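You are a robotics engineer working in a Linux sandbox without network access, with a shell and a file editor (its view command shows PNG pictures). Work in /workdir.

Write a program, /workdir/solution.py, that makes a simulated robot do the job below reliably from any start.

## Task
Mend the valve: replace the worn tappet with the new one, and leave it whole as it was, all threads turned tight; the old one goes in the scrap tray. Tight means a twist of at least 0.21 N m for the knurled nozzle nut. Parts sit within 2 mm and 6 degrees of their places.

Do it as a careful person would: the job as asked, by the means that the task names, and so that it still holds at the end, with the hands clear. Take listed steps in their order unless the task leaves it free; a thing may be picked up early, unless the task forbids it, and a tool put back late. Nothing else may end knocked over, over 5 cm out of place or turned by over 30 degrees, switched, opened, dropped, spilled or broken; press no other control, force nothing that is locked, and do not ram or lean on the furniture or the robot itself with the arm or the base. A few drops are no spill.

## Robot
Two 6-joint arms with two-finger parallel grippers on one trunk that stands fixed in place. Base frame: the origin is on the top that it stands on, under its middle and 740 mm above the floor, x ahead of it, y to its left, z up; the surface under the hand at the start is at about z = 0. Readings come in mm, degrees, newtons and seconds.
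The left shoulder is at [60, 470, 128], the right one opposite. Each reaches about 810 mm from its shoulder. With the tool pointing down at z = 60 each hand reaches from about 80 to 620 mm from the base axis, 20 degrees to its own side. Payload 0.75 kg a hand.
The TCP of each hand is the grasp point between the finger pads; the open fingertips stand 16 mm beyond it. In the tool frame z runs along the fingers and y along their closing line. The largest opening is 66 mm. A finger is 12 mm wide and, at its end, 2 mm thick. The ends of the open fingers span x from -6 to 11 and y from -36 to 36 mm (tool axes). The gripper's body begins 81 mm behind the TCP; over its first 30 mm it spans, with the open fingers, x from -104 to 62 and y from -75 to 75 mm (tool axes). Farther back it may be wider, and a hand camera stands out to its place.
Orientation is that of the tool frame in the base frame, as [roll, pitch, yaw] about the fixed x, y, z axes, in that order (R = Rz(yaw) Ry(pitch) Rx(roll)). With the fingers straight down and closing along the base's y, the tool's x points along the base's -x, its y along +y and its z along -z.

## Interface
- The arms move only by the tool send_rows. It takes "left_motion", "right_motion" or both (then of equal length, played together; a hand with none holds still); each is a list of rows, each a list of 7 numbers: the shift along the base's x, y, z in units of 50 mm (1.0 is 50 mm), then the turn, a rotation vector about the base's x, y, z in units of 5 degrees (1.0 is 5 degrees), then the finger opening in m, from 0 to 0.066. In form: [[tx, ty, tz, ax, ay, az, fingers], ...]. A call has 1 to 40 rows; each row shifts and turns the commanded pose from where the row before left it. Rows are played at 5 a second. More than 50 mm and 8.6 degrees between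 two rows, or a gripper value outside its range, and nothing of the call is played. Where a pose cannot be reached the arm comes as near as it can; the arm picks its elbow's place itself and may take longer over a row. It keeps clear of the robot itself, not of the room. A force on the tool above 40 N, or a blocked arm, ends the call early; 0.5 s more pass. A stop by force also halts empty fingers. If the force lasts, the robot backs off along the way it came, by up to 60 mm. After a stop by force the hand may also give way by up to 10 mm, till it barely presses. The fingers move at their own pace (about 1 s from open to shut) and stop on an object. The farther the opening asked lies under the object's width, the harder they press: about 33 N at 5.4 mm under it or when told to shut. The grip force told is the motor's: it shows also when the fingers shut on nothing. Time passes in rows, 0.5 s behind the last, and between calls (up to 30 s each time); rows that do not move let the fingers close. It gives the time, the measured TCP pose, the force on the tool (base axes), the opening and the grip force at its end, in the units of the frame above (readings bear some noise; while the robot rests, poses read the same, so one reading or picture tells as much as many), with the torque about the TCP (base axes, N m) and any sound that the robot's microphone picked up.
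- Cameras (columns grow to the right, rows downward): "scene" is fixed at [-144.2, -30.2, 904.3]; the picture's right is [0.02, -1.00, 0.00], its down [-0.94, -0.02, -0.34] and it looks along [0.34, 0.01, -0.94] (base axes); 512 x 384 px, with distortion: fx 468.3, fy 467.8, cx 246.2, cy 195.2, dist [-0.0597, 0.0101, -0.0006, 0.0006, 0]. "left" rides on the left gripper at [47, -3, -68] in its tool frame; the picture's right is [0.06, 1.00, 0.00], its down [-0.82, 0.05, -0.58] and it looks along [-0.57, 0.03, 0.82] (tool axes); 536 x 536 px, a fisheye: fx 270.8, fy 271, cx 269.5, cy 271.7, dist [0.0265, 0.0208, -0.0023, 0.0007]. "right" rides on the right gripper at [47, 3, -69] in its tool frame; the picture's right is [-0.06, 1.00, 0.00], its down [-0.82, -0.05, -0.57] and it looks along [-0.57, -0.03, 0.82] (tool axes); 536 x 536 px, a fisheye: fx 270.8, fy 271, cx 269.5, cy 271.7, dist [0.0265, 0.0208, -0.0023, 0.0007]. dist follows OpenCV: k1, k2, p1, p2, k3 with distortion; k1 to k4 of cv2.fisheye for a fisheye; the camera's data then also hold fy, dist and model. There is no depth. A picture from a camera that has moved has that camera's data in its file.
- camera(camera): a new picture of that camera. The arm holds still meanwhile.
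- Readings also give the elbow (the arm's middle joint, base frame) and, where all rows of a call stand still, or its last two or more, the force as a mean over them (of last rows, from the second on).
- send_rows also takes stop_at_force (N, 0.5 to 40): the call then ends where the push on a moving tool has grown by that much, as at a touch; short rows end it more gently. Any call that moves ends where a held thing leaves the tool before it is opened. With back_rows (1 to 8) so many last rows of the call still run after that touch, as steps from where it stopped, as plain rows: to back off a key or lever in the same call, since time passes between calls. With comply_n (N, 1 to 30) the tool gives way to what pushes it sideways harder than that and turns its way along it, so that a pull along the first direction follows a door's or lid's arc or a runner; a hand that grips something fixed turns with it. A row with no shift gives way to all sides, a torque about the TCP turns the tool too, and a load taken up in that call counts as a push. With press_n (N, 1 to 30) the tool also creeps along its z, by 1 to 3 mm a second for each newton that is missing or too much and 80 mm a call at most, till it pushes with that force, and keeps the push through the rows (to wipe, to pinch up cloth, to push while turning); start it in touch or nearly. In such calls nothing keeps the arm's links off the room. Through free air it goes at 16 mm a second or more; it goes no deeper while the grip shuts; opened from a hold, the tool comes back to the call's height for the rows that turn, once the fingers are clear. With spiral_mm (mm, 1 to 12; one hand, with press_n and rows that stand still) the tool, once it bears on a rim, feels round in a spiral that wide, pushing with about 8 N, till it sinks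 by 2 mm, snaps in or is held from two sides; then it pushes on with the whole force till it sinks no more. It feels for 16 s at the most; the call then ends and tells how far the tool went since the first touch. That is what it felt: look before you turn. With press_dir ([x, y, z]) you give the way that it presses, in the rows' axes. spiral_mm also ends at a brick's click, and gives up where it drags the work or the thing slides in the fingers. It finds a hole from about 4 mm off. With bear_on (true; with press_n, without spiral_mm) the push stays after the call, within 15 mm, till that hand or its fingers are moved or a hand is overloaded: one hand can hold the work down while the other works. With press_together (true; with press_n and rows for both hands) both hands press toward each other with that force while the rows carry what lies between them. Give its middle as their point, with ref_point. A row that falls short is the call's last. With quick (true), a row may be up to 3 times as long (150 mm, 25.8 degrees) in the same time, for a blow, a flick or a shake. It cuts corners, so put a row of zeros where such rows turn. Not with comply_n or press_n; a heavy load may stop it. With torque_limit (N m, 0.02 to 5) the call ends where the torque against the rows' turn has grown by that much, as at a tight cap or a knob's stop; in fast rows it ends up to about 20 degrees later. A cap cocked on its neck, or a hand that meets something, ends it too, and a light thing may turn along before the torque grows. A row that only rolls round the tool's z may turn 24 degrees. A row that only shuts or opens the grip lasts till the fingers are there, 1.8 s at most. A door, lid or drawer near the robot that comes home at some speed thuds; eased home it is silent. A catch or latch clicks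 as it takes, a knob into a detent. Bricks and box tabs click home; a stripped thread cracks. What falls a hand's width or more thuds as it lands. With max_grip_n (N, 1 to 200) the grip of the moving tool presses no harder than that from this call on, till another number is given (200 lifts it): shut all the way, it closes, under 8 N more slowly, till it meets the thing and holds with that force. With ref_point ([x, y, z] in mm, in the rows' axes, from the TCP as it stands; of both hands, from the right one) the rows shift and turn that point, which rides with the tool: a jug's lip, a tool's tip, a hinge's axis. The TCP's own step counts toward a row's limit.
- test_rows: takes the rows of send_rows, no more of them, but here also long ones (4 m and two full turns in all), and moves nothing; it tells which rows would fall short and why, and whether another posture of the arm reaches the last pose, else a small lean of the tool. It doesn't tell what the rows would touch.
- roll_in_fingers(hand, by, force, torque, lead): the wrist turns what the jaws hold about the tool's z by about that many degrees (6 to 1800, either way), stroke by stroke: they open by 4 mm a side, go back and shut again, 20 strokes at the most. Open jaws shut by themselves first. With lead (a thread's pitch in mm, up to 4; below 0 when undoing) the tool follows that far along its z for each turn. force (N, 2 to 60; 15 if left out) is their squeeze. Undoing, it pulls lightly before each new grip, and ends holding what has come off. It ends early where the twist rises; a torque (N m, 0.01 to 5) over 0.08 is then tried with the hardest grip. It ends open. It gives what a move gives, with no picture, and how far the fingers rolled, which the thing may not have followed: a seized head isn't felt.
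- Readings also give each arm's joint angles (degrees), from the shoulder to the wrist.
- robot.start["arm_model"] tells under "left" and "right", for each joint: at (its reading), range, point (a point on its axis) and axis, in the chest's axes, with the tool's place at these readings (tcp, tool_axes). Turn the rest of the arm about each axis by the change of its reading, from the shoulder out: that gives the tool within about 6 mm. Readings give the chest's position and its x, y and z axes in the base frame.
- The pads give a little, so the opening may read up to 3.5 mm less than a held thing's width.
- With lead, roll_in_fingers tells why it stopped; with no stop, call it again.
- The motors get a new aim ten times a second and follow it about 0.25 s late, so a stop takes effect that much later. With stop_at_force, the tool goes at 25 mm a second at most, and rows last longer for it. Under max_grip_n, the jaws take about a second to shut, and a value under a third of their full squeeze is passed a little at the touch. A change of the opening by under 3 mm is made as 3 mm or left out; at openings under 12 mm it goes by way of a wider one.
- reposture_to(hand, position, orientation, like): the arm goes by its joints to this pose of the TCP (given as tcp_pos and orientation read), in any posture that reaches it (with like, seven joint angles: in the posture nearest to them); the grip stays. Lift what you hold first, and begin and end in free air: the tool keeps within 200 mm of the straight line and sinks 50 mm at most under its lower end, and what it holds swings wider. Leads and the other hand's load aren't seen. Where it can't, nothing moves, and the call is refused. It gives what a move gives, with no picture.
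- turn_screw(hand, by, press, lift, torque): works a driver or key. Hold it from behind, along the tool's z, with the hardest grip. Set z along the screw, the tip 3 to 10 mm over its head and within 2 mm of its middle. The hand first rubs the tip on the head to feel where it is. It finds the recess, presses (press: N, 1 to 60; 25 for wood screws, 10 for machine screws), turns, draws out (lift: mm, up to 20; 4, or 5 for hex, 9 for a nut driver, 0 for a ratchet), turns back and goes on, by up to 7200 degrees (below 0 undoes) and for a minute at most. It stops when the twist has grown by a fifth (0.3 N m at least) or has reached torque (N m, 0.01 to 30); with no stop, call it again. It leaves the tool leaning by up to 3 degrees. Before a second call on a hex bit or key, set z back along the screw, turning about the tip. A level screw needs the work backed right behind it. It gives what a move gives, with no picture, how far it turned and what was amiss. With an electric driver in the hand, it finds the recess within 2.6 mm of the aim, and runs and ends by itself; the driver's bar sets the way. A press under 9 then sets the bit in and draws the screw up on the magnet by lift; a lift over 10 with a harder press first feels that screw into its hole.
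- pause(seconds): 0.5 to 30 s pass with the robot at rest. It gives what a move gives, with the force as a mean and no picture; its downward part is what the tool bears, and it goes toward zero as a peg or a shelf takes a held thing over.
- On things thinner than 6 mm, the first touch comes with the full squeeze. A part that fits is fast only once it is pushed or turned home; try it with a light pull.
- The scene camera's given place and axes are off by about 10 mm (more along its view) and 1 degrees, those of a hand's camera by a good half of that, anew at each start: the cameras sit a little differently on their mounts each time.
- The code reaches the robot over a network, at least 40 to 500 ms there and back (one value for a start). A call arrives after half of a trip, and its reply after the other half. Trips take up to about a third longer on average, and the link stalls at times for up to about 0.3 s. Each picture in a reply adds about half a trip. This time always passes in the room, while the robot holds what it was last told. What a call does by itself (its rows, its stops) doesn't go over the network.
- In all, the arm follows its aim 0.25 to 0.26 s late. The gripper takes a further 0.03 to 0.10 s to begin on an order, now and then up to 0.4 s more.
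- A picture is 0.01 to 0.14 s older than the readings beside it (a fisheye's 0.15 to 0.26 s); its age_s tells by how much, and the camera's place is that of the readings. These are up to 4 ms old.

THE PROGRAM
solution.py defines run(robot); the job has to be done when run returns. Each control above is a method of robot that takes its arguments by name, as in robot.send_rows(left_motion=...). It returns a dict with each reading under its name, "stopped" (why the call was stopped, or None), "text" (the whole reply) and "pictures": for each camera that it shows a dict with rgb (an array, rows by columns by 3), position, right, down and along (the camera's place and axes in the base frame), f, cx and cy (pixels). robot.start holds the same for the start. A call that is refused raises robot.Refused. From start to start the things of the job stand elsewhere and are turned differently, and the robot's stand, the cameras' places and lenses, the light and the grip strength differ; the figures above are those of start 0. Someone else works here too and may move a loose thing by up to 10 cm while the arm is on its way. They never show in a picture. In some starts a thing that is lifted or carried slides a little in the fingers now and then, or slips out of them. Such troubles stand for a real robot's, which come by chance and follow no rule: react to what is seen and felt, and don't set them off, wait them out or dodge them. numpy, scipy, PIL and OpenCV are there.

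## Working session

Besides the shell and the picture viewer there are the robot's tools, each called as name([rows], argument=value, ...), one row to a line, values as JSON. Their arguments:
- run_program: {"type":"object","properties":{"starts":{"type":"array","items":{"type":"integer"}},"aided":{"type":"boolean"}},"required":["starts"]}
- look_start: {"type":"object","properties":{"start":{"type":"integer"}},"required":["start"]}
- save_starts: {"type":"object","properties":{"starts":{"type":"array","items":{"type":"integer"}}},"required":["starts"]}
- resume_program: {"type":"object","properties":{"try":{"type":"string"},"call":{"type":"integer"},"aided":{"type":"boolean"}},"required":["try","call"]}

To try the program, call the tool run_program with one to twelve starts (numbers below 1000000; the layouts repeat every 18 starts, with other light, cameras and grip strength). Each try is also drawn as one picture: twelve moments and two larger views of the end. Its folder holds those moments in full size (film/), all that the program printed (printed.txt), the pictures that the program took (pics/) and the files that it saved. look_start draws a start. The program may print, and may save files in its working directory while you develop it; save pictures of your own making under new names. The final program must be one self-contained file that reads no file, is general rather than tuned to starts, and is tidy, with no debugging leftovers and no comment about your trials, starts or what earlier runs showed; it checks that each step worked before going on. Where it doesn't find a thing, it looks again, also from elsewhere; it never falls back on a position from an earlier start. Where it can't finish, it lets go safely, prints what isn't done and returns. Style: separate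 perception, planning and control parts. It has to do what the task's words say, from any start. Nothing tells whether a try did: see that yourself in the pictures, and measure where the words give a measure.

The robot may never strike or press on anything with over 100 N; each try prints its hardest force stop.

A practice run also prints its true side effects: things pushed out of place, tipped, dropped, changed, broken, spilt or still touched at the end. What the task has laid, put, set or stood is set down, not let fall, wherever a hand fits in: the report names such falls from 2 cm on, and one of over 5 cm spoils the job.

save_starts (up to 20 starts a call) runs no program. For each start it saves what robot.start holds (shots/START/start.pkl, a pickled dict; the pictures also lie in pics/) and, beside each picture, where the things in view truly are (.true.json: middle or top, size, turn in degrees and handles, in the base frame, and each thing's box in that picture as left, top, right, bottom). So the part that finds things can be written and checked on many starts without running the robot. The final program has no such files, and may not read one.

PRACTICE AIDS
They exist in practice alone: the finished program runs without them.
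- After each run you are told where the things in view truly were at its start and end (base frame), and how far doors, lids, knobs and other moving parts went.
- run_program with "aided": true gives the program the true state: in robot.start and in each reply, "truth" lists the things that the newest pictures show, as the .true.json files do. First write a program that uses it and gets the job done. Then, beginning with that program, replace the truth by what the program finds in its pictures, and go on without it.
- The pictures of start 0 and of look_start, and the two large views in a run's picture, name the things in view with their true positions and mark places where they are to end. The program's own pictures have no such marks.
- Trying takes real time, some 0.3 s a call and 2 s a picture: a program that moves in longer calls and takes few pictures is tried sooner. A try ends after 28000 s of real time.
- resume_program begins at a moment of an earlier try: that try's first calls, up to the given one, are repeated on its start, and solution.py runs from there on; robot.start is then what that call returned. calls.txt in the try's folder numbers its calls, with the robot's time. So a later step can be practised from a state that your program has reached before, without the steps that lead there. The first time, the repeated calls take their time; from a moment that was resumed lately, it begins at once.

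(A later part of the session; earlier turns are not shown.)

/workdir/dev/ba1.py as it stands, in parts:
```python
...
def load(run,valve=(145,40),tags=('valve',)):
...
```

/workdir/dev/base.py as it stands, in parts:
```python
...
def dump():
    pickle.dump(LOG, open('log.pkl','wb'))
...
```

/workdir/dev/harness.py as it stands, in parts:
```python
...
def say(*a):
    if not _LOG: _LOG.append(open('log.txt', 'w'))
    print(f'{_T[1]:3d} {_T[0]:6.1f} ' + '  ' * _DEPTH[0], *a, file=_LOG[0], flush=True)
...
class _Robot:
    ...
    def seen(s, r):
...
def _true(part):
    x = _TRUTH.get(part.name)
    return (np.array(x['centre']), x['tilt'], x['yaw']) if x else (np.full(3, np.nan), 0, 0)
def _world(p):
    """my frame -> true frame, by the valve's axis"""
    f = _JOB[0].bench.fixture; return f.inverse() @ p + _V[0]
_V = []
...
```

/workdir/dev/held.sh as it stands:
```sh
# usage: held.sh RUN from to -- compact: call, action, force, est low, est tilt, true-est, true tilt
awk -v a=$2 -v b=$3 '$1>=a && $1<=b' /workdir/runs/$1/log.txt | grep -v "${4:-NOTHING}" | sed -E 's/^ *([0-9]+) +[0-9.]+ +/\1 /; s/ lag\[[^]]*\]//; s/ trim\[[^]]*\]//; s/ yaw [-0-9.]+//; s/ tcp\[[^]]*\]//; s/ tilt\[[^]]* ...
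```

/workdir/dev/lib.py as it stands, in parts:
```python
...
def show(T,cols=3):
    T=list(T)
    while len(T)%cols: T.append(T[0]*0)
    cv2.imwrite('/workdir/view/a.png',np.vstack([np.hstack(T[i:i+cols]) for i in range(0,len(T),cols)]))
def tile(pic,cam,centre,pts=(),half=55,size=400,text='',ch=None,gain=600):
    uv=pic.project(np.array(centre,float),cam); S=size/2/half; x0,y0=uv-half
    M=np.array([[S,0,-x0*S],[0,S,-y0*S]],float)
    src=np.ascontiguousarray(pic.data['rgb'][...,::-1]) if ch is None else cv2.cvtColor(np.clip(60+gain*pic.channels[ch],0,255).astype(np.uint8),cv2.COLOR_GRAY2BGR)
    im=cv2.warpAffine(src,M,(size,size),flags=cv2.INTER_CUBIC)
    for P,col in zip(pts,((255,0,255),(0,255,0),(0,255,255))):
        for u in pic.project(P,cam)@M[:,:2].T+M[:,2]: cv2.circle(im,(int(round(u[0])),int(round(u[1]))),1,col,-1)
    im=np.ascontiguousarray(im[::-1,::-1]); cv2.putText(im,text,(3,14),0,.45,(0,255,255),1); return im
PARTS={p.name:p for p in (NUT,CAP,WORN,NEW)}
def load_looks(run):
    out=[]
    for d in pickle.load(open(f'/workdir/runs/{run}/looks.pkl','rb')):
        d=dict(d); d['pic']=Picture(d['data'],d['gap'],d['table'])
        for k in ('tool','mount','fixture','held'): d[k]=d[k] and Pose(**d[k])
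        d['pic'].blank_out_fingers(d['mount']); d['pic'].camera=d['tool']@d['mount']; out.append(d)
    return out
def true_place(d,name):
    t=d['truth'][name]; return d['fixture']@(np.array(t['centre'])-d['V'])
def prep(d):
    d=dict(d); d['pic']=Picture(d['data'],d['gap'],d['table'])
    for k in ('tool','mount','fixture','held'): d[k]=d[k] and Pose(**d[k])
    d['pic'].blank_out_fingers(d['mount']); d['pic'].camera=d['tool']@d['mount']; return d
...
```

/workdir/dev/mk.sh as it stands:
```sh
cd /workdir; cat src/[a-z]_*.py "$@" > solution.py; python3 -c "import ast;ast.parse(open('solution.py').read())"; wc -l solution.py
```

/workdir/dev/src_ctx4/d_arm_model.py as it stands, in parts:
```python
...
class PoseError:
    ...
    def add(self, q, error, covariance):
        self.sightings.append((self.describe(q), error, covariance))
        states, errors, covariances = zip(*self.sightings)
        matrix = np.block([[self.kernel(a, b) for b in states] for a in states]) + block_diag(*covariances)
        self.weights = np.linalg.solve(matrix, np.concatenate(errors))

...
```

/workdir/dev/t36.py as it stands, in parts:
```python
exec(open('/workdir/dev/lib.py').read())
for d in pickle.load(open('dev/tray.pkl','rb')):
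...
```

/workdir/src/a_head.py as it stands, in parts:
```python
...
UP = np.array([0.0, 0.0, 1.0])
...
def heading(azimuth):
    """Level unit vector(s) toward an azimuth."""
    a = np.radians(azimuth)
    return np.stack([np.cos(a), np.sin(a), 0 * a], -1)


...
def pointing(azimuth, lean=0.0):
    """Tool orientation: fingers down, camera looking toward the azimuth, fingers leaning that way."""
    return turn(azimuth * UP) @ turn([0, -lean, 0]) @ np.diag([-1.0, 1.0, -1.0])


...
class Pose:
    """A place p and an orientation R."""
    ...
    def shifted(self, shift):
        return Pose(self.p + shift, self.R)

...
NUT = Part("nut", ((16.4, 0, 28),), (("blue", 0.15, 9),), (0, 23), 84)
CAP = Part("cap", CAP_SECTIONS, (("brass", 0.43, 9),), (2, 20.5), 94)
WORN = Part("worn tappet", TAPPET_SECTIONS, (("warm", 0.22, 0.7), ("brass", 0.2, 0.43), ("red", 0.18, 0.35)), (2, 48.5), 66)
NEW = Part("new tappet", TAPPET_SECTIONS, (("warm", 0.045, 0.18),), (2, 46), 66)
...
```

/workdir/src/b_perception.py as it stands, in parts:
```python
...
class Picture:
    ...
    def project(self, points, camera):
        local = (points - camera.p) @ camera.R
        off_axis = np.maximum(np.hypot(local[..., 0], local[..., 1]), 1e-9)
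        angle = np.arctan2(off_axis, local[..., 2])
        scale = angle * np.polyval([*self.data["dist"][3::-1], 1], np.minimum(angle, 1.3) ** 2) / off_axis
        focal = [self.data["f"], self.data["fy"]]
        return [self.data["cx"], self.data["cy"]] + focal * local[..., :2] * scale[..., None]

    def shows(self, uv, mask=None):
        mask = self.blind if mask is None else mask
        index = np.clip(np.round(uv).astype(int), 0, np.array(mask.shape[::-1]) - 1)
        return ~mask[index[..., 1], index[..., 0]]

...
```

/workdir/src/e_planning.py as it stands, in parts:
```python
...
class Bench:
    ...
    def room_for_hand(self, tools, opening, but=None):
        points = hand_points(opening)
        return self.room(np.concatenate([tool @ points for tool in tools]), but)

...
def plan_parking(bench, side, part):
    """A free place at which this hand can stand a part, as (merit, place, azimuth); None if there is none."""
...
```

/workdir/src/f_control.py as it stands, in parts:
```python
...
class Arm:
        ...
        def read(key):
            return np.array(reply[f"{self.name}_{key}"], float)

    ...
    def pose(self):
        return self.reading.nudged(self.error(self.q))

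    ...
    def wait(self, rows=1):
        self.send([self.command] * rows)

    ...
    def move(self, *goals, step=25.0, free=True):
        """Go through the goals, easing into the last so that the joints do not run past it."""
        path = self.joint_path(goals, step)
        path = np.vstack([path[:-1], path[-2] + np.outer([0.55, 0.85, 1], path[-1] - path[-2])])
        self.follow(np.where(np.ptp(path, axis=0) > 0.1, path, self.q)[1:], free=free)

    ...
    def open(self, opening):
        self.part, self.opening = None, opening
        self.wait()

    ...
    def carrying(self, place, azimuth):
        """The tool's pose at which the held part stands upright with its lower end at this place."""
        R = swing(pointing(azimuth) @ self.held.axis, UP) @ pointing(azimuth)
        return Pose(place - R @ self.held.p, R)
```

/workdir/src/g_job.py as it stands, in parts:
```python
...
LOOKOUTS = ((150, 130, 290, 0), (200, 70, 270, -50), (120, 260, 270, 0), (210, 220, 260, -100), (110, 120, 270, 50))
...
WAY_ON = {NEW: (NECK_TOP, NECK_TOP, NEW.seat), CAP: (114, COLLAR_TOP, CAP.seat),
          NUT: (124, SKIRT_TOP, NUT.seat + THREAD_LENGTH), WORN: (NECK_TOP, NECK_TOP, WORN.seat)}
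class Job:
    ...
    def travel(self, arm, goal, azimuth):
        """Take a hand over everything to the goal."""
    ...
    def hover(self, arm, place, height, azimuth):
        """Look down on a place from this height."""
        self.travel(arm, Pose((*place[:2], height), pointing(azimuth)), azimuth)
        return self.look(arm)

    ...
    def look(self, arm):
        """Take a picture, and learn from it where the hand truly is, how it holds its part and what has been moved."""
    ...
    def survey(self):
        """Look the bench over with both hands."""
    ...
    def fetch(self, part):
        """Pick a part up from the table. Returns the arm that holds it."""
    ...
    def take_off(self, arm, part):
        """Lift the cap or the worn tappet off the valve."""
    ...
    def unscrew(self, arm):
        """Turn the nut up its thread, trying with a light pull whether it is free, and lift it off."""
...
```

```bash
cd /workdir && W=170 sh dev/held.sh 031_start35 243 262 "NOTHING" | head -40
```

```text
243 grasp True l F[-0.4 -2.5 1.6] 31.7 az-75 [42.0 106.1 -0.] tilt 0.0 d[1.0 0.9 0.] tt 0 [-0.3 -0.0 23.3]
244 move 1  l F[1.0 -1.0 -5.0] 33.0 az-75 [42.2 106.0 23.8] tilt 0.3 d[0.8 0.1 -13.8] tt 0
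245 fit nut [0.4 0.1 -0.5 0.0 -0.7 -0.] 66 0.94
245 look #33  24 0.65 l F[1.0 -1.0 -5.0] 33.0 az-75 [42.8 105.8 24.4] tilt 0.4 d[0.2 0.1 -16.4] tt 0
245 put_on left 80
246 move 1  l F[0.0 -1.3 3.0] 32.0 az80 [145.2 40.2 141.6] tilt 0.2 d[-0.2 -0.1 -16.6] tt 0
247 fit nut [3.7 -0.2 0.2 0.0 0.3 -0.] 12 0.17
247 fit nut [0.7 -0.3 16.7 -0.1 1.7 -0.] 26 0.4
247 fit nut [4.6 -0.2 11.7 -0.0 3.8 -0.] 53 0.62
247 fit nut [0.7 0.0 14.9 0.0 -0.8 0.] 75 0.96
247 fit nut [-1.2 0.0 15.0 0.0 -12.7 -0.] 75 0.96
247 fit nut [-6.0 0.2 19.1 0.1 -8.9 -0.] 45 0.55
247 look #34  66 0.82 l F[0.0 -1.3 3.0] 32.0 az80 [144.7 39.3 126.2] tilt 0.3 d[0.3 0.8 -1.2] tt 0
249 settle 2  l F[0.8 -2.9 -1.9] 32.0 az80 [145.2 40.1 129.4] tilt 0.2 d[-0.2 -0.1 -1.4] tt 1
250 step l F[-1.3 6.6 -3.3] 32.0 az81 [145.1 40.6 122.9] tilt 0.8 d[-0.1 -0.4 -0.9] tt 0
251 step l F[1.9 -10.2 0.6] 32.0 az80 [145.3 39.5 117.6] tilt 0.4 d[-0.3 -0.4 -0.6] tt 0
252 step l F[1.9 -5.4 1.5] 32.0 az80 [145.1 40.3 114.7] tilt 0.4 d[-0.1 -0.2 -0.7] tt 0
253 step l F[-0.8 1.7 -0.1] 32.0 az82 [144.8 40.4 111.8] tilt 0.7 d[0.1 -0.3 -0.8] tt 0
253 slide -0.2 4  l F[-0.8 1.7 -0.1] 32.0 az82 [144.8 40.4 111.8] tilt 0.7 d[0.1 -0.3 -0.8] tt 0
254 fit nut [3.6 -0.4 0.3 0.1 0.2 -0.] 15 0.21
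254 fit nut [0.7 -0.4 16.6 -0.1 1.4 -0.] 26 0.41
254 fit nut [5.0 -0.1 11.1 -0.1 3.3 -0.] 51 0.61
254 fit nut [0.6 0.1 15.1 -0.1 -0.2 0.] 73 0.94
254 fit nut [-2.2 0.3 16.6 0.0 -8.3 -0.] 58 0.72
254 fit nut [-5.9 0.3 19.0 0.0 -9.5 -0.] 46 0.55
254 look #35  66 0.84 l F[-0.8 1.7 -0.1] 32.0 az82 [144.1 39.9 111.6] tilt 0.2 d[0.8 0.1 -0.6] tt 0
254 raises Setback('the nut has shifted in the fingers')
254 recover nut
254 park left
255 move 1  l F[0.0 -5.0 -0.9] 32.0 az-75 [41.3 107.2 145.] tilt 0.2 d[-0.3 -1.2 -0.] tt 0
256 fit nut [3.3 -0.2 0.3 0.0 0.1 -0.] 10 0.14
256 fit nut [0.9 -0.3 15.9 -0.1 -0.1 -0.] 24 0.38
256 fit nut [4.0 -0.2 12.8 -0.1 5.3 -0.] 60 0.74
256 fit nut [0.6 0.0 15.0 -0.1 -1.3 -0.] 74 0.95
256 fit nut [-1.4 0.0 15.1 -0.1 -13.2 0.] 74 0.95
256 fit nut [-6.0 0.3 19.2 0.1 -10.7 -0.] 44 0.53
256 look #36  33 0.92 l F[0.0 -5.0 -0.9] 32.0 az-75 [41.8 106.7 145.4] tilt 0.8 d[-0.7 -0.8 -0.4] tt 0
256 stand left -75
257 move 1  l F[-0.1 -0.8 3.2] 32.0 az-75 [39.5 107.2 46.3] tilt 0.1 d[0.5 -0.2 -0.3] tt 1
258 fit nut [3.4 -0.2 0.3 0.0 0.1 -0.] 10 0.14
```

```bash
cd /workdir && cat > dev/drop.py <<'E'
def _drop(job, arm, rng, over_valve, offset):
    part = arm.part; f = job.bench.fixture.p; az = arm.azimuth
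    if over_valve:
        place = f + rng.uniform(*offset) * heading(rng.uniform(0, 360)) + (WAY_ON[part][0] + rng.uniform(10, 40)) * UP
    else:
        _, place, az = plan_parking(job.bench, arm.side, part); place = place + rng.uniform(20, 50) * UP
    job.travel(arm, arm.carrying(place, az), az)
    arm.open(arm.gap + 3); arm.open(part.opening); arm.wait(8); arm.move(arm.pose.shifted(50 * UP)); job.look(arm)
    say('DROP', part.name, over_valve, _world(place).round(), _true(part)); print('DROP', part.name, over_valve, _world(place).round(), *_true(part))
    return np.linalg.norm((_true(part)[0] - _V[0])[:2]) < 3
def _photos(job, parts):
    for arm in job.arms:
        arm.open(66)
        for x, y, z, azimuth in LOOKOUTS[:3]: job.hover(arm, (x, arm.side * y), z, arm.side * azimuth)
    for part in parts:
        c = job.bench.fixture @ (_true(part)[0] - _V[0]); say('photo', part.name, _true(part))
        if not (20 < c[0] < 260 and abs(c[1]) < 330): continue
        arm = job.left if c[1] > -20 else job.right
        for h, az in ((160, 0), (160, -90), (90, -90), (90, -30)):
            goal = Pose((c[0], c[1], max(h, c[2] + 70)), pointing(az * arm.side))
            if job.bench.room_for_hand([goal], 66, part) > 5: job.hover(arm, goal.p, goal.p[2], az * arm.side)
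def _jobrun(job):
    rng = np.random.default_rng(int(abs(job.left.reading.p[0] * 10 + job.right.q[0] * 1000)))
    job.survey(); job.unscrew(job.left)
    for k in range(3):
        if not _drop(job, job.left, rng, True, (8, 24)): break
        job.valve.add(NUT); job.unscrew(job.left)
    job.take_off(job.right, CAP); _drop(job, job.right, rng, rng.random() < 0.4, (8, 16))
    job.take_off(job.right, WORN); _drop(job, job.right, rng, rng.random() < 0.5, (5, 9))
    _drop(job, job.fetch(NEW), rng, rng.random() < 0.5, (4, 8))
    job.bench.loose.clear(); _photos(job, (NUT, CAP, WORN, NEW))
Job.run = _jobrun
E
sh dev/mk.sh dev/harness.py dev/drop.py
```

```text
1801 solution.py
```

run_program(starts=[45,46,47,48,49,50,51,52], aided=true)

```text
start 45: the program ran to its end; ended at 369 s after 213 calls; force stops 0; side effects: none; picture: runs/032_start45/film.png
truly, at the start (base frame, mm): new tappet middle [82.0, 127.0, 24.0], turned 107.0 degrees; brass nozzle cap middle [145.0, 40.0, 109.0], turned -90.0 degrees; knurled nozzle nut middle [145.0, 40.0, 98.0], turned -90.0 degrees; scrap tray top [135.0, -210.0, 4.0], turned -90.0 degrees; leaflet middle [329.0, 97.0, 133.0], turned -96.0 degrees; scrap tray middle [135.0, -210.0, 11.0], turned -90.0 degrees; tappet block middle [135.0, 240.0, 17.0], turned -90.0 degrees; seal kit carton middle [395.0, 500.0, 43.0], turned -94.0 degrees
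truly, at the end (base frame, mm): new tappet middle [205.0, -12.0, 7.0], turned -167.0 degrees; brass nozzle cap middle [140.0, -78.0, 15.0], turned -47.0 degrees; knurled nozzle nut middle [169.0, 180.0, 17.0], turned 152.0 degrees; worn tappet middle [146.0, 34.0, 118.0], turned -94.0 degrees; scrap tray top [135.0, -210.0, 4.0], turned -90.0 degrees; leaflet middle [329.0, 97.0, 133.0], turned -96.0 degrees; scrap tray middle [135.0, -210.0, 11.0], turned -90.0 degrees; tappet block middle [135.0, 240.0, 17.0], turned -90.0 degrees
DROP nut True [162.  54. 148.] [169. 180.  17.] 90 152.0
DROP cap False [142. -80.  48.] [140. -78.  15.] 0 -47.0
DROP worn tappet True [146.  33. 105.] [146.  34. 118.] 0 -93.0
DROP new tappet True [149.  40. 133.] [205. -12.   7.] 83 -167.0

start 46: the program ran to its end; ended at 356 s after 211 calls; force stops 0; side effects: none; picture: runs/032_start46/film.png
truly, at the start (base frame, mm): new tappet middle [198.0, 72.0, 24.0], turned 40.0 degrees; brass nozzle cap middle [145.0, 40.0, 109.0], turned -90.0 degrees; knurled nozzle nut middle [145.0, 40.0, 98.0], turned -90.0 degrees; scrap tray top [135.0, -210.0, 4.0], turned -90.0 degrees; leaflet middle [347.0, 4.0, 133.0], turned -85.0 degrees; tappet block middle [135.0, 240.0, 17.0], turned -90.0 degrees; scrap tray middle [135.0, -210.0, 11.0], turned -90.0 degrees; seal kit carton middle [395.0, 500.0, 43.0], turned -94.0 degrees
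truly, at the end (base frame, mm): new tappet middle [139.0, 44.0, 118.0], turned 30.0 degrees; brass nozzle cap middle [70.0, 25.0, 11.0], turned -80.0 degrees; knurled nozzle nut middle [166.0, 152.0, 17.0], turned 167.0 degrees; worn tappet middle [143.0, -76.0, 24.0], turned -91.0 degrees; scrap tray top [135.0, -210.0, 4.0], turned -90.0 degrees; leaflet middle [347.0, 4.0, 133.0], turned -85.0 degrees; tappet block middle [135.0, 241.0, 17.0], turned -90.0 degrees; scrap tray middle [135.0, -210.0, 11.0], turned -90.0 degrees
DROP nut True [153.  60. 151.] [166. 152.  17.] 90 167.0
DROP cap True [136.  38. 142.] [70. 25. 11.] 90 -80.0
DROP worn tappet False [145. -76.  26.] [143. -76.  24.] 0 -91.0
DROP new tappet True [140.  43. 112.] [139.  44. 118.] 0 30.0

start 47: the program ran to its end; ended at 331 s after 200 calls; force stops 0; side effects: none; picture: runs/032_start47/film.png
truly, at the start (base frame, mm): new tappet middle [142.0, 155.0, 24.0], turned -91.0 degrees; brass nozzle cap middle [145.0, 40.0, 109.0], turned -90.0 degrees; knurled nozzle nut middle [145.0, 40.0, 98.0], turned -90.0 degrees; scrap tray top [135.0, -210.0, 4.0], turned -90.0 degrees; leaflet middle [367.0, 48.0, 133.0], turned -91.0 degrees; tappet block middle [135.0, 240.0, 17.0], turned -90.0 degrees; scrap tray middle [135.0, -210.0, 11.0], turned -90.0 degrees; seal kit carton middle [395.0, 500.0, 43.0], turned -94.0 degrees
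truly, at the end (base frame, mm): new tappet middle [46.0, 94.0, 24.0], turned -147.0 degrees; brass nozzle cap middle [262.0, 74.0, 13.0], turned -84.0 degrees; knurled nozzle nut middle [247.0, -76.0, 17.0], turned -41.0 degrees; worn tappet middle [150.0, -90.0, 24.0], turned -94.0 degrees; scrap tray top [135.0, -210.0, 4.0], turned -90.0 degrees; tappet block middle [135.0, 240.0, 17.0], turned -90.0 degrees; scrap tray middle [135.0, -210.0, 11.0], turned -90.0 degrees; leaflet middle [367.0, 48.0, 133.0], turned -90.0 degrees
DROP nut True [150.  23. 155.] [247. -76.  17.] 90 -41.0
DROP cap True [154.  45. 148.] [262.  74.  13.] 147 -84.0
DROP worn tappet False [151. -89.  27.] [150. -90.  24.] 0 -94.0
DROP new tappet False [48. 92. 47.] [46. 94. 24.] 0 -147.0

start 48: the program ran to its end; ended at 345 s after 207 calls; force stops 0; side effects: tappet worn was dropped, not set down; picture: runs/032_start48/film.png
truly, at the start (base frame, mm): new tappet middle [209.0, 184.0, 24.0], turned -16.0 degrees; brass nozzle cap middle [145.0, 40.0, 109.0], turned -90.0 degrees; knurled nozzle nut middle [145.0, 40.0, 98.0], turned -90.0 degrees; scrap tray top [135.0, -210.0, 4.0], turned -90.0 degrees; leaflet middle [349.0, 124.0, 133.0], turned -86.0 degrees; tappet block middle [135.0, 240.0, 17.0], turned -90.0 degrees; scrap tray middle [135.0, -210.0, 11.0], turned -90.0 degrees; seal kit carton middle [395.0, 500.0, 43.0], turned -94.0 degrees
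truly, at the end (base frame, mm): new tappet middle [41.0, 93.0, 24.0], turned 93.0 degrees; brass nozzle cap middle [223.0, -69.0, 15.0], turned -143.0 degrees; knurled nozzle nut middle [208.0, 100.0, 14.0], turned -143.0 degrees; worn tappet middle [58.0, -12.0, 7.0], turned -178.0 degrees; scrap tray top [135.0, -210.0, 4.0], turned -90.0 degrees; tappet block middle [135.0, 240.0, 17.0], turned -90.0 degrees; scrap tray middle [135.0, -210.0, 11.0], turned -90.0 degrees; leaflet middle [349.0, 124.0, 133.0], turned -86.0 degrees
DROP nut True [167.  45. 149.] [208. 100.  14.] 0 -143.0
DROP cap False [176. -75.  47.] [171. -69.  15.] 0 -141.0
DROP worn tappet True [150.  36. 127.] [ 58. -12.   7.] 83 -178.0
DROP new tappet False [45. 93. 23.] [41. 93. 24.] 0 93.0

start 49: the program ran to its end; ended at 310 s after 186 calls; force stops 0; side effects: none; picture: runs/032_start49/film.png
truly, at the start (base frame, mm): new tappet middle [30.0, 261.0, 24.0], turned -55.0 degrees; brass nozzle cap middle [145.0, 40.0, 109.0], turned -90.0 degrees; knurled nozzle nut middle [145.0, 40.0, 98.0], turned -90.0 degrees; scrap tray top [135.0, -210.0, 4.0], turned -90.0 degrees; tappet block middle [135.0, 240.0, 17.0], turned -90.0 degrees; seal kit carton middle [395.0, 500.0, 43.0], turned -94.0 degrees; leaflet middle [350.0, -38.0, 133.0], turned -85.0 degrees; scrap tray middle [135.0, -210.0, 11.0], turned -90.0 degrees
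truly, at the end (base frame, mm): new tappet middle [47.0, 97.0, 24.0], turned -35.0 degrees; brass nozzle cap middle [-10.0, 73.0, 15.0], turned -104.0 degrees; knurled nozzle nut middle [-123.0, 244.0, 17.0], turned -103.0 degrees; worn tappet middle [150.0, -83.0, 24.0], turned -80.0 degrees; scrap tray top [135.0, -210.0, 4.0], turned -90.0 degrees; tappet block middle [135.0, 240.0, 17.0], turned -90.0 degrees; scrap tray middle [135.0, -210.0, 11.0], turned -90.0 degrees; leaflet middle [350.0, -38.0, 133.0], turned -85.0 degrees
DROP nut True [131.  49. 163.] [-123.  244.   17.] 90 -103.0
DROP cap True [136.  45. 135.] [-10.  73.  15.] 0 -104.0
DROP worn tappet False [148. -84.  50.] [150. -83.  24.] 0 -80.0
DROP new tappet False [49. 99. 25.] [47. 97. 24.] 0 -35.0

start 50: the program ran to its end; ended at 150 s after 89 calls; force stops 0; side effects: valve nut is still touched; picture: runs/032_start50/film.png
truly, at the start (base frame, mm): new tappet middle [170.0, 167.0, 24.0], turned -105.0 degrees; brass nozzle cap middle [145.0, 40.0, 109.0], turned -90.0 degrees; knurled nozzle nut middle [145.0, 40.0, 98.0], turned -90.0 degrees; scrap tray top [135.0, -210.0, 4.0], turned -90.0 degrees; leaflet middle [348.0, 40.0, 133.0], turned -86.0 degrees; tappet block middle [135.0, 240.0, 17.0], turned -90.0 degrees; scrap tray middle [135.0, -210.0, 11.0], turned -90.0 degrees; seal kit carton middle [395.0, 500.0, 43.0], turned -94.0 degrees
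truly, at the end (base frame, mm): new tappet middle [170.0, 167.0, 24.0], turned -105.0 degrees; brass nozzle cap middle [145.0, 41.0, 109.0], turned -90.0 degrees; knurled nozzle nut middle [143.0, 35.0, 114.0], turned -55.0 degrees; scrap tray top [135.0, -210.0, 4.0], turned -90.0 degrees; leaflet middle [348.0, 40.0, 133.0], turned -86.0 degrees; tappet block middle [135.0, 240.0, 17.0], turned -90.0 degrees; scrap tray middle [135.0, -210.0, 11.0], turned -90.0 degrees; seal kit carton middle [395.0, 500.0, 43.0], turned -94.0 degrees
DROP nut True [140.  31. 145.] [142.  35. 114.] 30 -56.0
^^^^^^
  File "solution.py", line 1718, in g
    try: out = f(self, *a, **k)
               ~^^^^^^^^^^^^^^^
  File "solution.py", line 1467, in take_off
    place = self.inspect(part, picture).p
            ~~~~~~~~~~~~^^^^^^^^^^^^^^^
  File "solution.py", line 1458, in inspect
    raise Setback(f"the {part.name} does not show on the valve")
<run_path>.Setback: the cap does not show on the valve

start 51: the program ran to its end; ended at 373 s after 195 calls; force stops 0; side effects: none; picture: runs/032_start51/film.png
truly, at the start (base frame, mm): new tappet middle [196.0, 209.0, 24.0], turned -74.0 degrees; brass nozzle cap middle [145.0, 40.0, 109.0], turned -90.0 degrees; knurled nozzle nut middle [145.0, 40.0, 98.0], turned -90.0 degrees; scrap tray top [135.0, -210.0, 4.0], turned -90.0 degrees; leaflet middle [372.0, 93.0, 133.0], turned -91.0 degrees; tappet block middle [135.0, 240.0, 17.0], turned -90.0 degrees; scrap tray middle [135.0, -210.0, 11.0], turned -90.0 degrees; seal kit carton middle [395.0, 500.0, 43.0], turned -94.0 degrees
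truly, at the end (base frame, mm): new tappet middle [142.0, 47.0, 118.0], turned -86.0 degrees; brass nozzle cap middle [142.0, -75.0, 15.0], turned -135.0 degrees; knurled nozzle nut middle [-73.0, -378.0, 16.0], turned 65.0 degrees; worn tappet middle [166.0, -96.0, 11.0], turned -152.0 degrees; scrap tray top [135.0, -210.0, 4.0], turned -90.0 degrees; leaflet middle [372.0, 93.0, 133.0], turned -91.0 degrees; tappet block middle [135.0, 240.0, 17.0], turned -90.0 degrees; scrap tray middle [135.0, -210.0, 11.0], turned -90.0 degrees
DROP nut True [136.  30. 155.] [ -71. -377.   17.] 90 66.0
DROP cap False [142. -76.  21.] [142. -75.  15.] 0 -135.0
DROP worn tappet False [142. -76.  46.] [166. -96.  11.] 107 -152.0
DROP new tappet True [142.  45. 129.] [142.  47. 118.] 0 -86.0

start 52: the program ran to its end; ended at 159 s after 102 calls; force stops 0; side effects: valve nut is still touched; picture: runs/032_start52/film.png
truly, at the start (base frame, mm): new tappet middle [208.0, -26.0, 24.0], turned -168.0 degrees; brass nozzle cap middle [145.0, 40.0, 109.0], turned -90.0 degrees; knurled nozzle nut middle [145.0, 40.0, 98.0], turned -90.0 degrees; scrap tray top [135.0, -210.0, 4.0], turned -90.0 degrees; leaflet middle [347.0, -32.0, 133.0], turned -95.0 degrees; scrap tray middle [135.0, -210.0, 11.0], turned -90.0 degrees; tappet block middle [135.0, 240.0, 17.0], turned -90.0 degrees
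truly, at the end (base frame, mm): new tappet middle [208.0, -26.0, 24.0], turned -168.0 degrees; brass nozzle cap middle [146.0, 40.0, 109.0], turned -90.0 degrees; knurled nozzle nut middle [152.0, 37.0, 115.0], turned 109.0 degrees; scrap tray top [135.0, -210.0, 4.0], turned -90.0 degrees; leaflet middle [347.0, -32.0, 133.0], turned -95.0 degrees; tappet block middle [135.0, 240.0, 17.0], turned -90.0 degrees; scrap tray middle [135.0, -210.0, 11.0], turned -90.0 degrees; seal kit carton middle [395.0, 500.0, 43.0], turned -94.0 degrees
DROP nut True [156.  36. 138.] [152.  37. 115.] 29 109.0
^^^^^^
  File "solution.py", line 1718, in g
    try: out = f(self, *a, **k)
               ~^^^^^^^^^^^^^^^
  File "solution.py", line 1467, in take_off
    place = self.inspect(part, picture).p
            ~~~~~~~~~~~~^^^^^^^^^^^^^^^
  File "solution.py", line 1458, in inspect
    raise Setback(f"the {part.name} does not show on the valve")
<run_path>.Setback: the cap does not show on the valve
```

```bash
cd /workdir && cat > dev/t37.py <<'E'
exec(open('/workdir/dev/lib.py').read())
import os
D=[]
for run in sorted(os.listdir('runs')):
    if run[:3] not in sys.argv[1:]: continue
    L=pickle.load(open(f'runs/{run}/looks.pkl','rb')); last=L[-1]['truth']
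    for i,d in enumerate(L):
        if d['V'] is None: continue
        p=prep(d)
        for n in PARTS:
            t=d['truth'].get(n)
            if not t or n==d['part'] or (t['tilt']<5 and t['centre'][2]<110) or np.linalg.norm(np.subtract(t['centre'],last[n]['centre']))>3: continue
            c=true_place(p,n); uv=p['pic'].project(c,p['pic'].camera)
            if p['pic'].shows(uv): D.append(dict(d,run=run,i=i,name=n,dist=np.linalg.norm(c-p['pic'].camera.p)))
pickle.dump(D,open('dev/fallen.pkl','wb'))
from collections import Counter
print(Counter((d['run'][-2:],d['name'],d['truth'][d['name']]['tilt']) for d in D))
T=[]; seen={}
for d in sorted(D,key=lambda d:d['dist']):
    k=(d['run'],d['name']); seen[k]=seen.get(k,0)+1
    if seen[k] in (1,4) and d['dist']<330:
        p=prep(d); T.append((d['name'],d['run'],tile(p['pic'],p['pic'].camera,true_place(p,d['name']),[],270*36/d['dist'],200,f"{d['run'][-2:]} {d['truth'][d['name']]['tilt']} d{d['dist']:.0f}")))
show([t[2] for t in sorted(T,key=lambda t:t[:2])],7)
E
python3 dev/t37.py 032
```

```text
Counter({('46', 'nut', 90): 31, ('46', 'cap', 90): 26, ('45', 'nut', 90): 23, ('47', 'cap', 147): 22, ('45', 'new tappet', 83): 21, ('46', 'new tappet', 0): 19, ('45', 'worn tappet', 0): 18, ('51', 'worn tappet', 107): 18, ('47', 'nut', 90): 17, ('48', 'worn tappet', 83): 15, ('51', 'new tappet', 0): 15, ('50', 'nut', 30): 2, ('51', 'nut', 90): 2, ('52', 'nut', 29): 2, ('50', 'nut', 31): 1, ('52', 'nut', 30): 1})
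```

View /workdir/view/a.png

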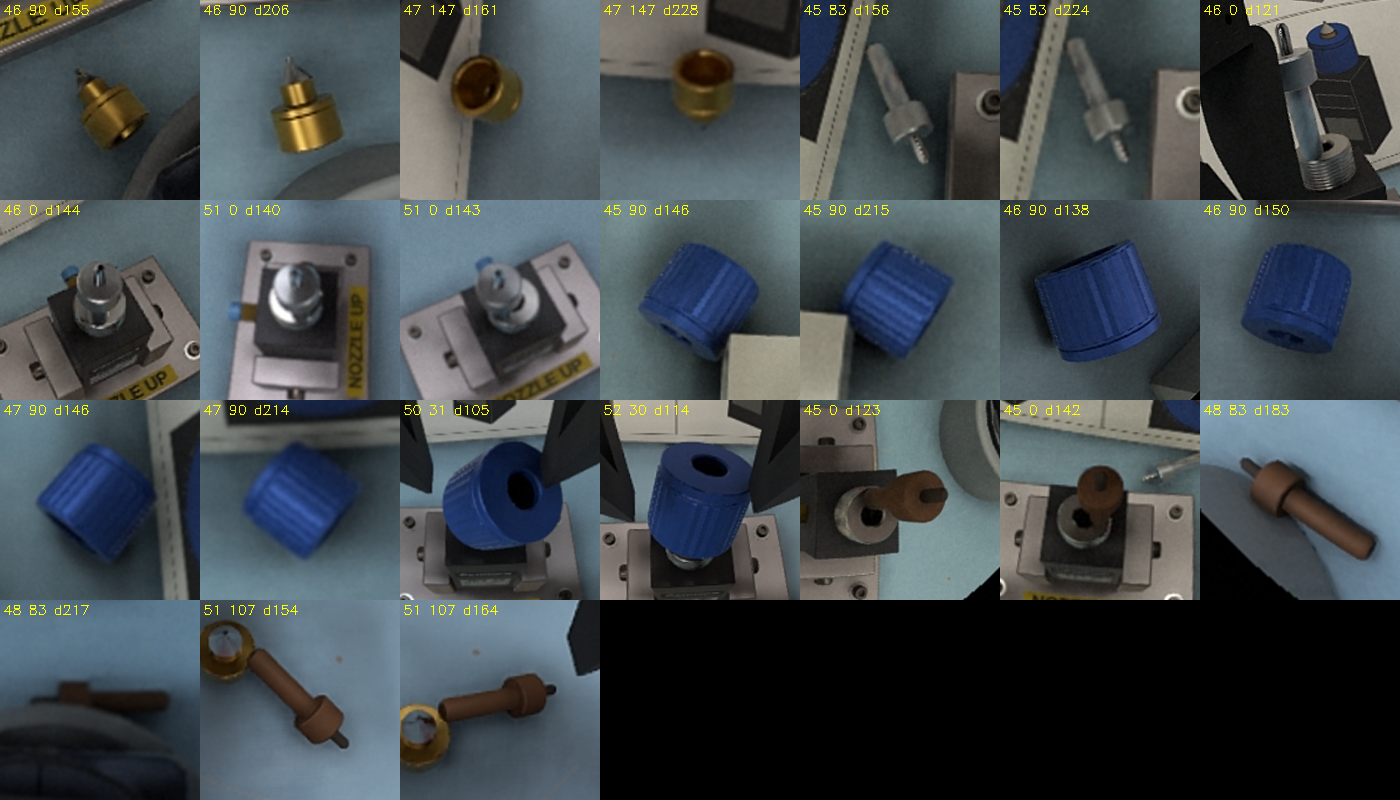

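```bash
cd /workdir && sh dev/mk.sh dev/harness.py
```

```text
1769 solution.py
```

run_program(starts=[53,54,55,56,57,58,59,60,61,62,63,64], aided=true)

```text
start 53: the program ran to its end; ended at 600 s after 354 calls; force stops 0; side effects: none; picture: runs/033_start53/film.png
truly, at the start (base frame, mm): new tappet middle [163.0, -117.0, 24.0], turned -141.0 degrees; brass nozzle cap middle [145.0, 40.0, 109.0], turned -90.0 degrees; knurled nozzle nut middle [145.0, 40.0, 98.0], turned -90.0 degrees; scrap tray top [135.0, -210.0, 4.0], turned -90.0 degrees; leaflet middle [350.0, 125.0, 133.0], turned -92.0 degrees; scrap tray middle [135.0, -210.0, 11.0], turned -90.0 degrees; tappet block middle [135.0, 240.0, 17.0], turned -90.0 degrees
truly, at the end (base frame, mm): brass nozzle cap middle [145.0, 40.0, 109.0], turned -92.0 degrees; knurled nozzle nut middle [145.0, 40.0, 98.0], turned 124.0 degrees; worn tappet middle [135.0, -206.0, 11.0], turned -62.0 degrees; scrap tray top [135.0, -210.0, 4.0], turned -90.0 degrees; tappet block middle [135.0, 240.0, 17.0], turned -90.0 degrees; scrap tray middle [135.0, -210.0, 11.0], turned -90.0 degrees; leaflet middle [350.0, 125.0, 133.0], turned -92.0 degrees; seal kit carton middle [395.0, 500.0, 43.0], turned -94.0 degrees
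The valve is mended.

start 54: the program ran to its end; ended at 570 s after 342 calls; force stops 0; side effects: none; picture: runs/033_start54/film.png
truly, at the start (base frame, mm): new tappet middle [193.0, 190.0, 24.0], turned 178.0 degrees; brass nozzle cap middle [145.0, 40.0, 109.0], turned -90.0 degrees; knurled nozzle nut middle [145.0, 40.0, 98.0], turned -90.0 degrees; scrap tray top [135.0, -210.0, 4.0], turned -90.0 degrees; leaflet middle [368.0, -22.0, 133.0], turned -87.0 degrees; tappet block middle [135.0, 240.0, 17.0], turned -90.0 degrees; scrap tray middle [135.0, -210.0, 11.0], turned -90.0 degrees; seal kit carton middle [395.0, 500.0, 43.0], turned -94.0 degrees
truly, at the end (base frame, mm): brass nozzle cap middle [145.0, 39.0, 109.0], turned -81.0 degrees; knurled nozzle nut middle [145.0, 40.0, 98.0], turned -63.0 degrees; worn tappet middle [136.0, -208.0, 11.0], turned -62.0 degrees; scrap tray top [135.0, -210.0, 4.0], turned -90.0 degrees; tappet block middle [135.0, 240.0, 17.0], turned -90.0 degrees; scrap tray middle [135.0, -210.0, 11.0], turned -90.0 degrees; seal kit carton middle [395.0, 500.0, 43.0], turned -94.0 degrees; leaflet middle [368.0, -22.0, 133.0], turned -87.0 degrees
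The valve is mended.

start 55: the program ran to its end; ended at 643 s after 330 calls; force stops 0; side effects: none; picture: runs/033_start55/film.png
truly, at the start (base frame, mm): new tappet middle [78.0, 139.0, 24.0], turned 78.0 degrees; brass nozzle cap middle [95.0, 40.0, 109.0], turned -90.0 degrees; knurled nozzle nut middle [95.0, 40.0, 98.0], turned -90.0 degrees; scrap tray top [85.0, -210.0, 4.0], turned -90.0 degrees; leaflet middle [302.0, 70.0, 133.0], turned -90.0 degrees; tappet block middle [85.0, 240.0, 17.0], turned -90.0 degrees; scrap tray middle [85.0, -210.0, 11.0], turned -90.0 degrees; seal kit carton middle [345.0, 500.0, 43.0], turned -94.0 degrees
truly, at the end (base frame, mm): brass nozzle cap middle [95.0, 40.0, 109.0], turned -87.0 degrees; knurled nozzle nut middle [95.0, 40.0, 98.0], turned -57.0 degrees; worn tappet middle [88.0, -215.0, 11.0], turned -73.0 degrees; scrap tray top [85.0, -210.0, 4.0], turned -90.0 degrees; tappet block middle [85.0, 240.0, 17.0], turned -90.0 degrees; scrap tray middle [85.0, -210.0, 11.0], turned -90.0 degrees; leaflet middle [302.0, 70.0, 133.0], turned -90.0 degrees
The valve is mended.

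start 56: the program ran to its end; ended at 472 s after 338 calls; force stops 0; side effects: none; picture: runs/033_start56/film.png
truly, at the start (base frame, mm): new tappet middle [174.0, -71.0, 24.0], turned 136.0 degrees; brass nozzle cap middle [145.0, 40.0, 109.0], turned -90.0 degrees; knurled nozzle nut middle [145.0, 40.0, 98.0], turned -90.0 degrees; scrap tray top [135.0, -210.0, 4.0], turned -90.0 degrees; leaflet middle [358.0, 95.0, 133.0], turned -85.0 degrees; scrap tray middle [135.0, -210.0, 11.0], turned -90.0 degrees; tappet block middle [135.0, 240.0, 17.0], turned -90.0 degrees
truly, at the end (base frame, mm): brass nozzle cap middle [145.0, 41.0, 109.0], turned -92.0 degrees; knurled nozzle nut middle [145.0, 40.0, 98.0], turned 106.0 degrees; worn tappet middle [136.0, -206.0, 11.0], turned -61.0 degrees; scrap tray top [135.0, -210.0, 4.0], turned -90.0 degrees; tappet block middle [135.0, 240.0, 17.0], turned -90.0 degrees; scrap tray middle [135.0, -210.0, 11.0], turned -90.0 degrees; leaflet middle [358.0, 95.0, 133.0], turned -85.0 degrees; seal kit carton middle [395.0, 500.0, 43.0], turned -94.0 degrees
The valve is mended.

start 57: the program ran to its end; ended at 608 s after 406 calls; force stops 0; side effects: none; picture: runs/033_start57/film.png
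truly, at the start (base frame, mm): new tappet middle [191.0, 129.0, 24.0], turned 151.0 degrees; brass nozzle cap middle [145.0, 40.0, 109.0], turned -90.0 degrees; knurled nozzle nut middle [145.0, 40.0, 98.0], turned -90.0 degrees; scrap tray top [135.0, -210.0, 4.0], turned -90.0 degrees; leaflet middle [366.0, -30.0, 133.0], turned -90.0 degrees; tappet block middle [135.0, 240.0, 17.0], turned -90.0 degrees; scrap tray middle [135.0, -210.0, 11.0], turned -90.0 degrees; seal kit carton middle [395.0, 500.0, 43.0], turned -94.0 degrees
truly, at the end (base frame, mm): brass nozzle cap middle [145.0, 40.0, 109.0], turned -86.0 degrees; knurled nozzle nut middle [145.0, 40.0, 98.0], turned 116.0 degrees; worn tappet middle [144.0, -220.0, 11.0], turned 158.0 degrees; scrap tray top [135.0, -210.0, 4.0], turned -90.0 degrees; tappet block middle [135.0, 240.0, 17.0], turned -90.0 degrees; scrap tray middle [135.0, -210.0, 11.0], turned -90.0 degrees; seal kit carton middle [395.0, 500.0, 43.0], turned -94.0 degrees; leaflet middle [366.0, -30.0, 133.0], turned -90.0 degrees
Setback: the nut has shifted in the fingers.
The valve is mended.

start 58: the program ran to its end; ended at 557 s after 326 calls; force stops 0; side effects: none; picture: runs/033_start58/film.png
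truly, at the start (base frame, mm): new tappet middle [22.0, 172.0, 24.0], turned 94.0 degrees; brass nozzle cap middle [145.0, 40.0, 109.0], turned -90.0 degrees; knurled nozzle nut middle [145.0, 40.0, 98.0], turned -90.0 degrees; scrap tray top [135.0, -210.0, 4.0], turned -90.0 degrees; leaflet middle [322.0, 5.0, 133.0], turned -92.0 degrees; tappet block middle [135.0, 240.0, 17.0], turned -90.0 degrees; seal kit carton middle [395.0, 500.0, 43.0], turned -94.0 degrees; scrap tray middle [135.0, -210.0, 11.0], turned -90.0 degrees
truly, at the end (base frame, mm): brass nozzle cap middle [145.0, 40.0, 109.0], turned -91.0 degrees; knurled nozzle nut middle [145.0, 40.0, 98.0], turned -49.0 degrees; worn tappet middle [125.0, -168.0, 11.0], turned -105.0 degrees; scrap tray top [135.0, -210.0, 4.0], turned -90.0 degrees; tappet block middle [135.0, 240.0, 17.0], turned -90.0 degrees; scrap tray middle [135.0, -210.0, 11.0], turned -90.0 degrees; seal kit carton middle [395.0, 500.0, 43.0], turned -94.0 degrees; leaflet middle [322.0, 5.0, 133.0], turned -92.0 degrees
The valve is mended.

start 59: the program ran to its end; ended at 517 s after 344 calls; force stops 0; side effects: none; picture: runs/033_start59/film.png
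truly, at the start (base frame, mm): new tappet middle [128.0, 157.0, 24.0], turned 8.0 degrees; brass nozzle cap middle [145.0, 40.0, 109.0], turned -90.0 degrees; knurled nozzle nut middle [145.0, 40.0, 98.0], turned -90.0 degrees; scrap tray top [135.0, -210.0, 4.0], turned -90.0 degrees; leaflet middle [349.0, -9.0, 133.0], turned -96.0 degrees; tappet block middle [135.0, 240.0, 17.0], turned -90.0 degrees; seal kit carton middle [395.0, 500.0, 43.0], turned -94.0 degrees; scrap tray middle [135.0, -210.0, 11.0], turned -90.0 degrees
truly, at the end (base frame, mm): brass nozzle cap middle [144.0, 40.0, 109.0], turned -88.0 degrees; knurled nozzle nut middle [145.0, 40.0, 98.0], turned -54.0 degrees; worn tappet middle [138.0, -204.0, 11.0], turned -63.0 degrees; scrap tray top [135.0, -210.0, 4.0], turned -90.0 degrees; tappet block middle [135.0, 240.0, 17.0], turned -90.0 degrees; scrap tray middle [135.0, -210.0, 11.0], turned -90.0 degrees; seal kit carton middle [395.0, 500.0, 43.0], turned -94.0 degrees; leaflet middle [349.0, -9.0, 133.0], turned -96.0 degrees
The valve is mended.

start 60: the program ran to its end; ended at 468 s after 336 calls; force stops 0; side effects: none; picture: runs/033_start60/film.png
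truly, at the start (base frame, mm): new tappet middle [37.0, -91.0, 24.0], turned -66.0 degrees; knurled nozzle nut middle [95.0, 40.0, 98.0], turned -90.0 degrees; scrap tray top [85.0, -210.0, 4.0], turned -90.0 degrees; seal kit carton middle [345.0, 500.0, 43.0], turned -94.0 degrees; leaflet middle [290.0, 13.0, 133.0], turned -89.0 degrees; scrap tray middle [85.0, -210.0, 11.0], turned -90.0 degrees; tappet block middle [85.0, 240.0, 17.0], turned -90.0 degrees
truly, at the end (base frame, mm): brass nozzle cap middle [96.0, 40.0, 109.0], turned -83.0 degrees; knurled nozzle nut middle [95.0, 40.0, 98.0], turned -61.0 degrees; worn tappet middle [84.0, -204.0, 11.0], turned -64.0 degrees; scrap tray top [85.0, -210.0, 4.0], turned -90.0 degrees; tappet block middle [85.0, 240.0, 17.0], turned -90.0 degrees; scrap tray middle [85.0, -210.0, 11.0], turned -90.0 degrees; seal kit carton middle [345.0, 500.0, 43.0], turned -94.0 degrees; leaflet middle [290.0, 13.0, 133.0], turned -89.0 degrees
The valve is mended.

start 61: the program ran to its end; ended at 499 s after 358 calls; force stops 0; side effects: none; picture: runs/033_start61/film.png
truly, at the start (base frame, mm): new tappet middle [76.0, 243.0, 24.0], turned -32.0 degrees; brass nozzle cap middle [145.0, 40.0, 109.0], turned -90.0 degrees; knurled nozzle nut middle [145.0, 40.0, 98.0], turned -90.0 degrees; scrap tray top [135.0, -210.0, 4.0], turned -90.0 degrees; leaflet middle [313.0, -16.0, 133.0], turned -90.0 degrees; tappet block middle [135.0, 240.0, 17.0], turned -90.0 degrees; seal kit carton middle [395.0, 500.0, 43.0], turned -94.0 degrees; scrap tray middle [135.0, -210.0, 11.0], turned -90.0 degrees
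truly, at the end (base frame, mm): brass nozzle cap middle [145.0, 40.0, 109.0], turned -93.0 degrees; knurled nozzle nut middle [145.0, 40.0, 98.0], turned 117.0 degrees; worn tappet middle [128.0, -210.0, 11.0], turned -61.0 degrees; scrap tray top [135.0, -210.0, 4.0], turned -90.0 degrees; tappet block middle [135.0, 240.0, 17.0], turned -90.0 degrees; scrap tray middle [135.0, -210.0, 11.0], turned -90.0 degrees; leaflet middle [313.0, -16.0, 133.0], turned -90.0 degrees; seal kit carton middle [395.0, 500.0, 43.0], turned -94.0 degrees
The valve is mended.

start 62: the program ran to its end; ended at 487 s after 340 calls; force stops 0; side effects: none; picture: runs/033_start62/film.png
truly, at the start (base frame, mm): new tappet middle [161.0, 164.0, 24.0], turned 111.0 degrees; brass nozzle cap middle [145.0, 40.0, 109.0], turned -90.0 degrees; knurled nozzle nut middle [145.0, 40.0, 98.0], turned -90.0 degrees; scrap tray top [135.0, -210.0, 4.0], turned -90.0 degrees; leaflet middle [332.0, 75.0, 133.0], turned -97.0 degrees; tappet block middle [135.0, 240.0, 17.0], turned -90.0 degrees; scrap tray middle [135.0, -210.0, 11.0], turned -90.0 degrees; seal kit carton middle [395.0, 500.0, 43.0], turned -94.0 degrees
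truly, at the end (base frame, mm): brass nozzle cap middle [145.0, 40.0, 109.0], turned -98.0 degrees; knurled nozzle nut middle [145.0, 40.0, 98.0], turned 98.0 degrees; worn tappet middle [141.0, -212.0, 11.0], turned -72.0 degrees; scrap tray top [135.0, -210.0, 4.0], turned -90.0 degrees; tappet block middle [135.0, 240.0, 17.0], turned -90.0 degrees; scrap tray middle [135.0, -210.0, 11.0], turned -90.0 degrees; leaflet middle [332.0, 75.0, 133.0], turned -97.0 degrees; seal kit carton middle [395.0, 500.0, 43.0], turned -94.0 degrees
The valve is mended.

start 63: the program ran to its end; ended at 553 s after 325 calls; force stops 0; side effects: none; picture: runs/033_start63/film.png
truly, at the start (base frame, mm): new tappet middle [82.0, 127.0, 24.0], turned 107.0 degrees; brass nozzle cap middle [145.0, 40.0, 109.0], turned -90.0 degrees; knurled nozzle nut middle [145.0, 40.0, 98.0], turned -90.0 degrees; scrap tray top [135.0, -210.0, 4.0], turned -90.0 degrees; leaflet middle [329.0, 97.0, 133.0], turned -96.0 degrees; tappet block middle [135.0, 240.0, 17.0], turned -90.0 degrees; scrap tray middle [135.0, -210.0, 11.0], turned -90.0 degrees; seal kit carton middle [395.0, 500.0, 43.0], turned -94.0 degrees
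truly, at the end (base frame, mm): brass nozzle cap middle [145.0, 41.0, 109.0], turned -91.0 degrees; knurled nozzle nut middle [145.0, 40.0, 98.0], turned -56.0 degrees; worn tappet middle [128.0, -194.0, 11.0], turned 82.0 degrees; scrap tray top [135.0, -210.0, 4.0], turned -90.0 degrees; tappet block middle [135.0, 240.0, 17.0], turned -90.0 degrees; scrap tray middle [135.0, -210.0, 11.0], turned -90.0 degrees; leaflet middle [329.0, 97.0, 133.0], turned -96.0 degrees; seal kit carton middle [395.0, 500.0, 43.0], turned -94.0 degrees
The valve is mended.

start 64: the program ran to its end; ended at 506 s after 354 calls; force stops 0; side effects: none; picture: runs/033_start64/film.png
truly, at the start (base frame, mm): new tappet middle [198.0, 72.0, 24.0], turned 40.0 degrees; knurled nozzle nut middle [145.0, 40.0, 98.0], turned -90.0 degrees; scrap tray top [135.0, -210.0, 4.0], turned -90.0 degrees; leaflet middle [347.0, 4.0, 133.0], turned -85.0 degrees; tappet block middle [135.0, 240.0, 17.0], turned -90.0 degrees; scrap tray middle [135.0, -210.0, 11.0], turned -90.0 degrees; seal kit carton middle [395.0, 500.0, 43.0], turned -94.0 degrees
truly, at the end (base frame, mm): brass nozzle cap middle [144.0, 40.0, 109.0], turned -90.0 degrees; knurled nozzle nut middle [145.0, 40.0, 98.0], turned 115.0 degrees; worn tappet middle [134.0, -210.0, 11.0], turned -62.0 degrees; scrap tray top [135.0, -210.0, 4.0], turned -90.0 degrees; tappet block middle [135.0, 240.0, 17.0], turned -90.0 degrees; scrap tray middle [135.0, -210.0, 11.0], turned -90.0 degrees; seal kit carton middle [395.0, 500.0, 43.0], turned -94.0 degrees; leaflet middle [347.0, 4.0, 133.0], turned -85.0 degrees
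The valve is mended.
```

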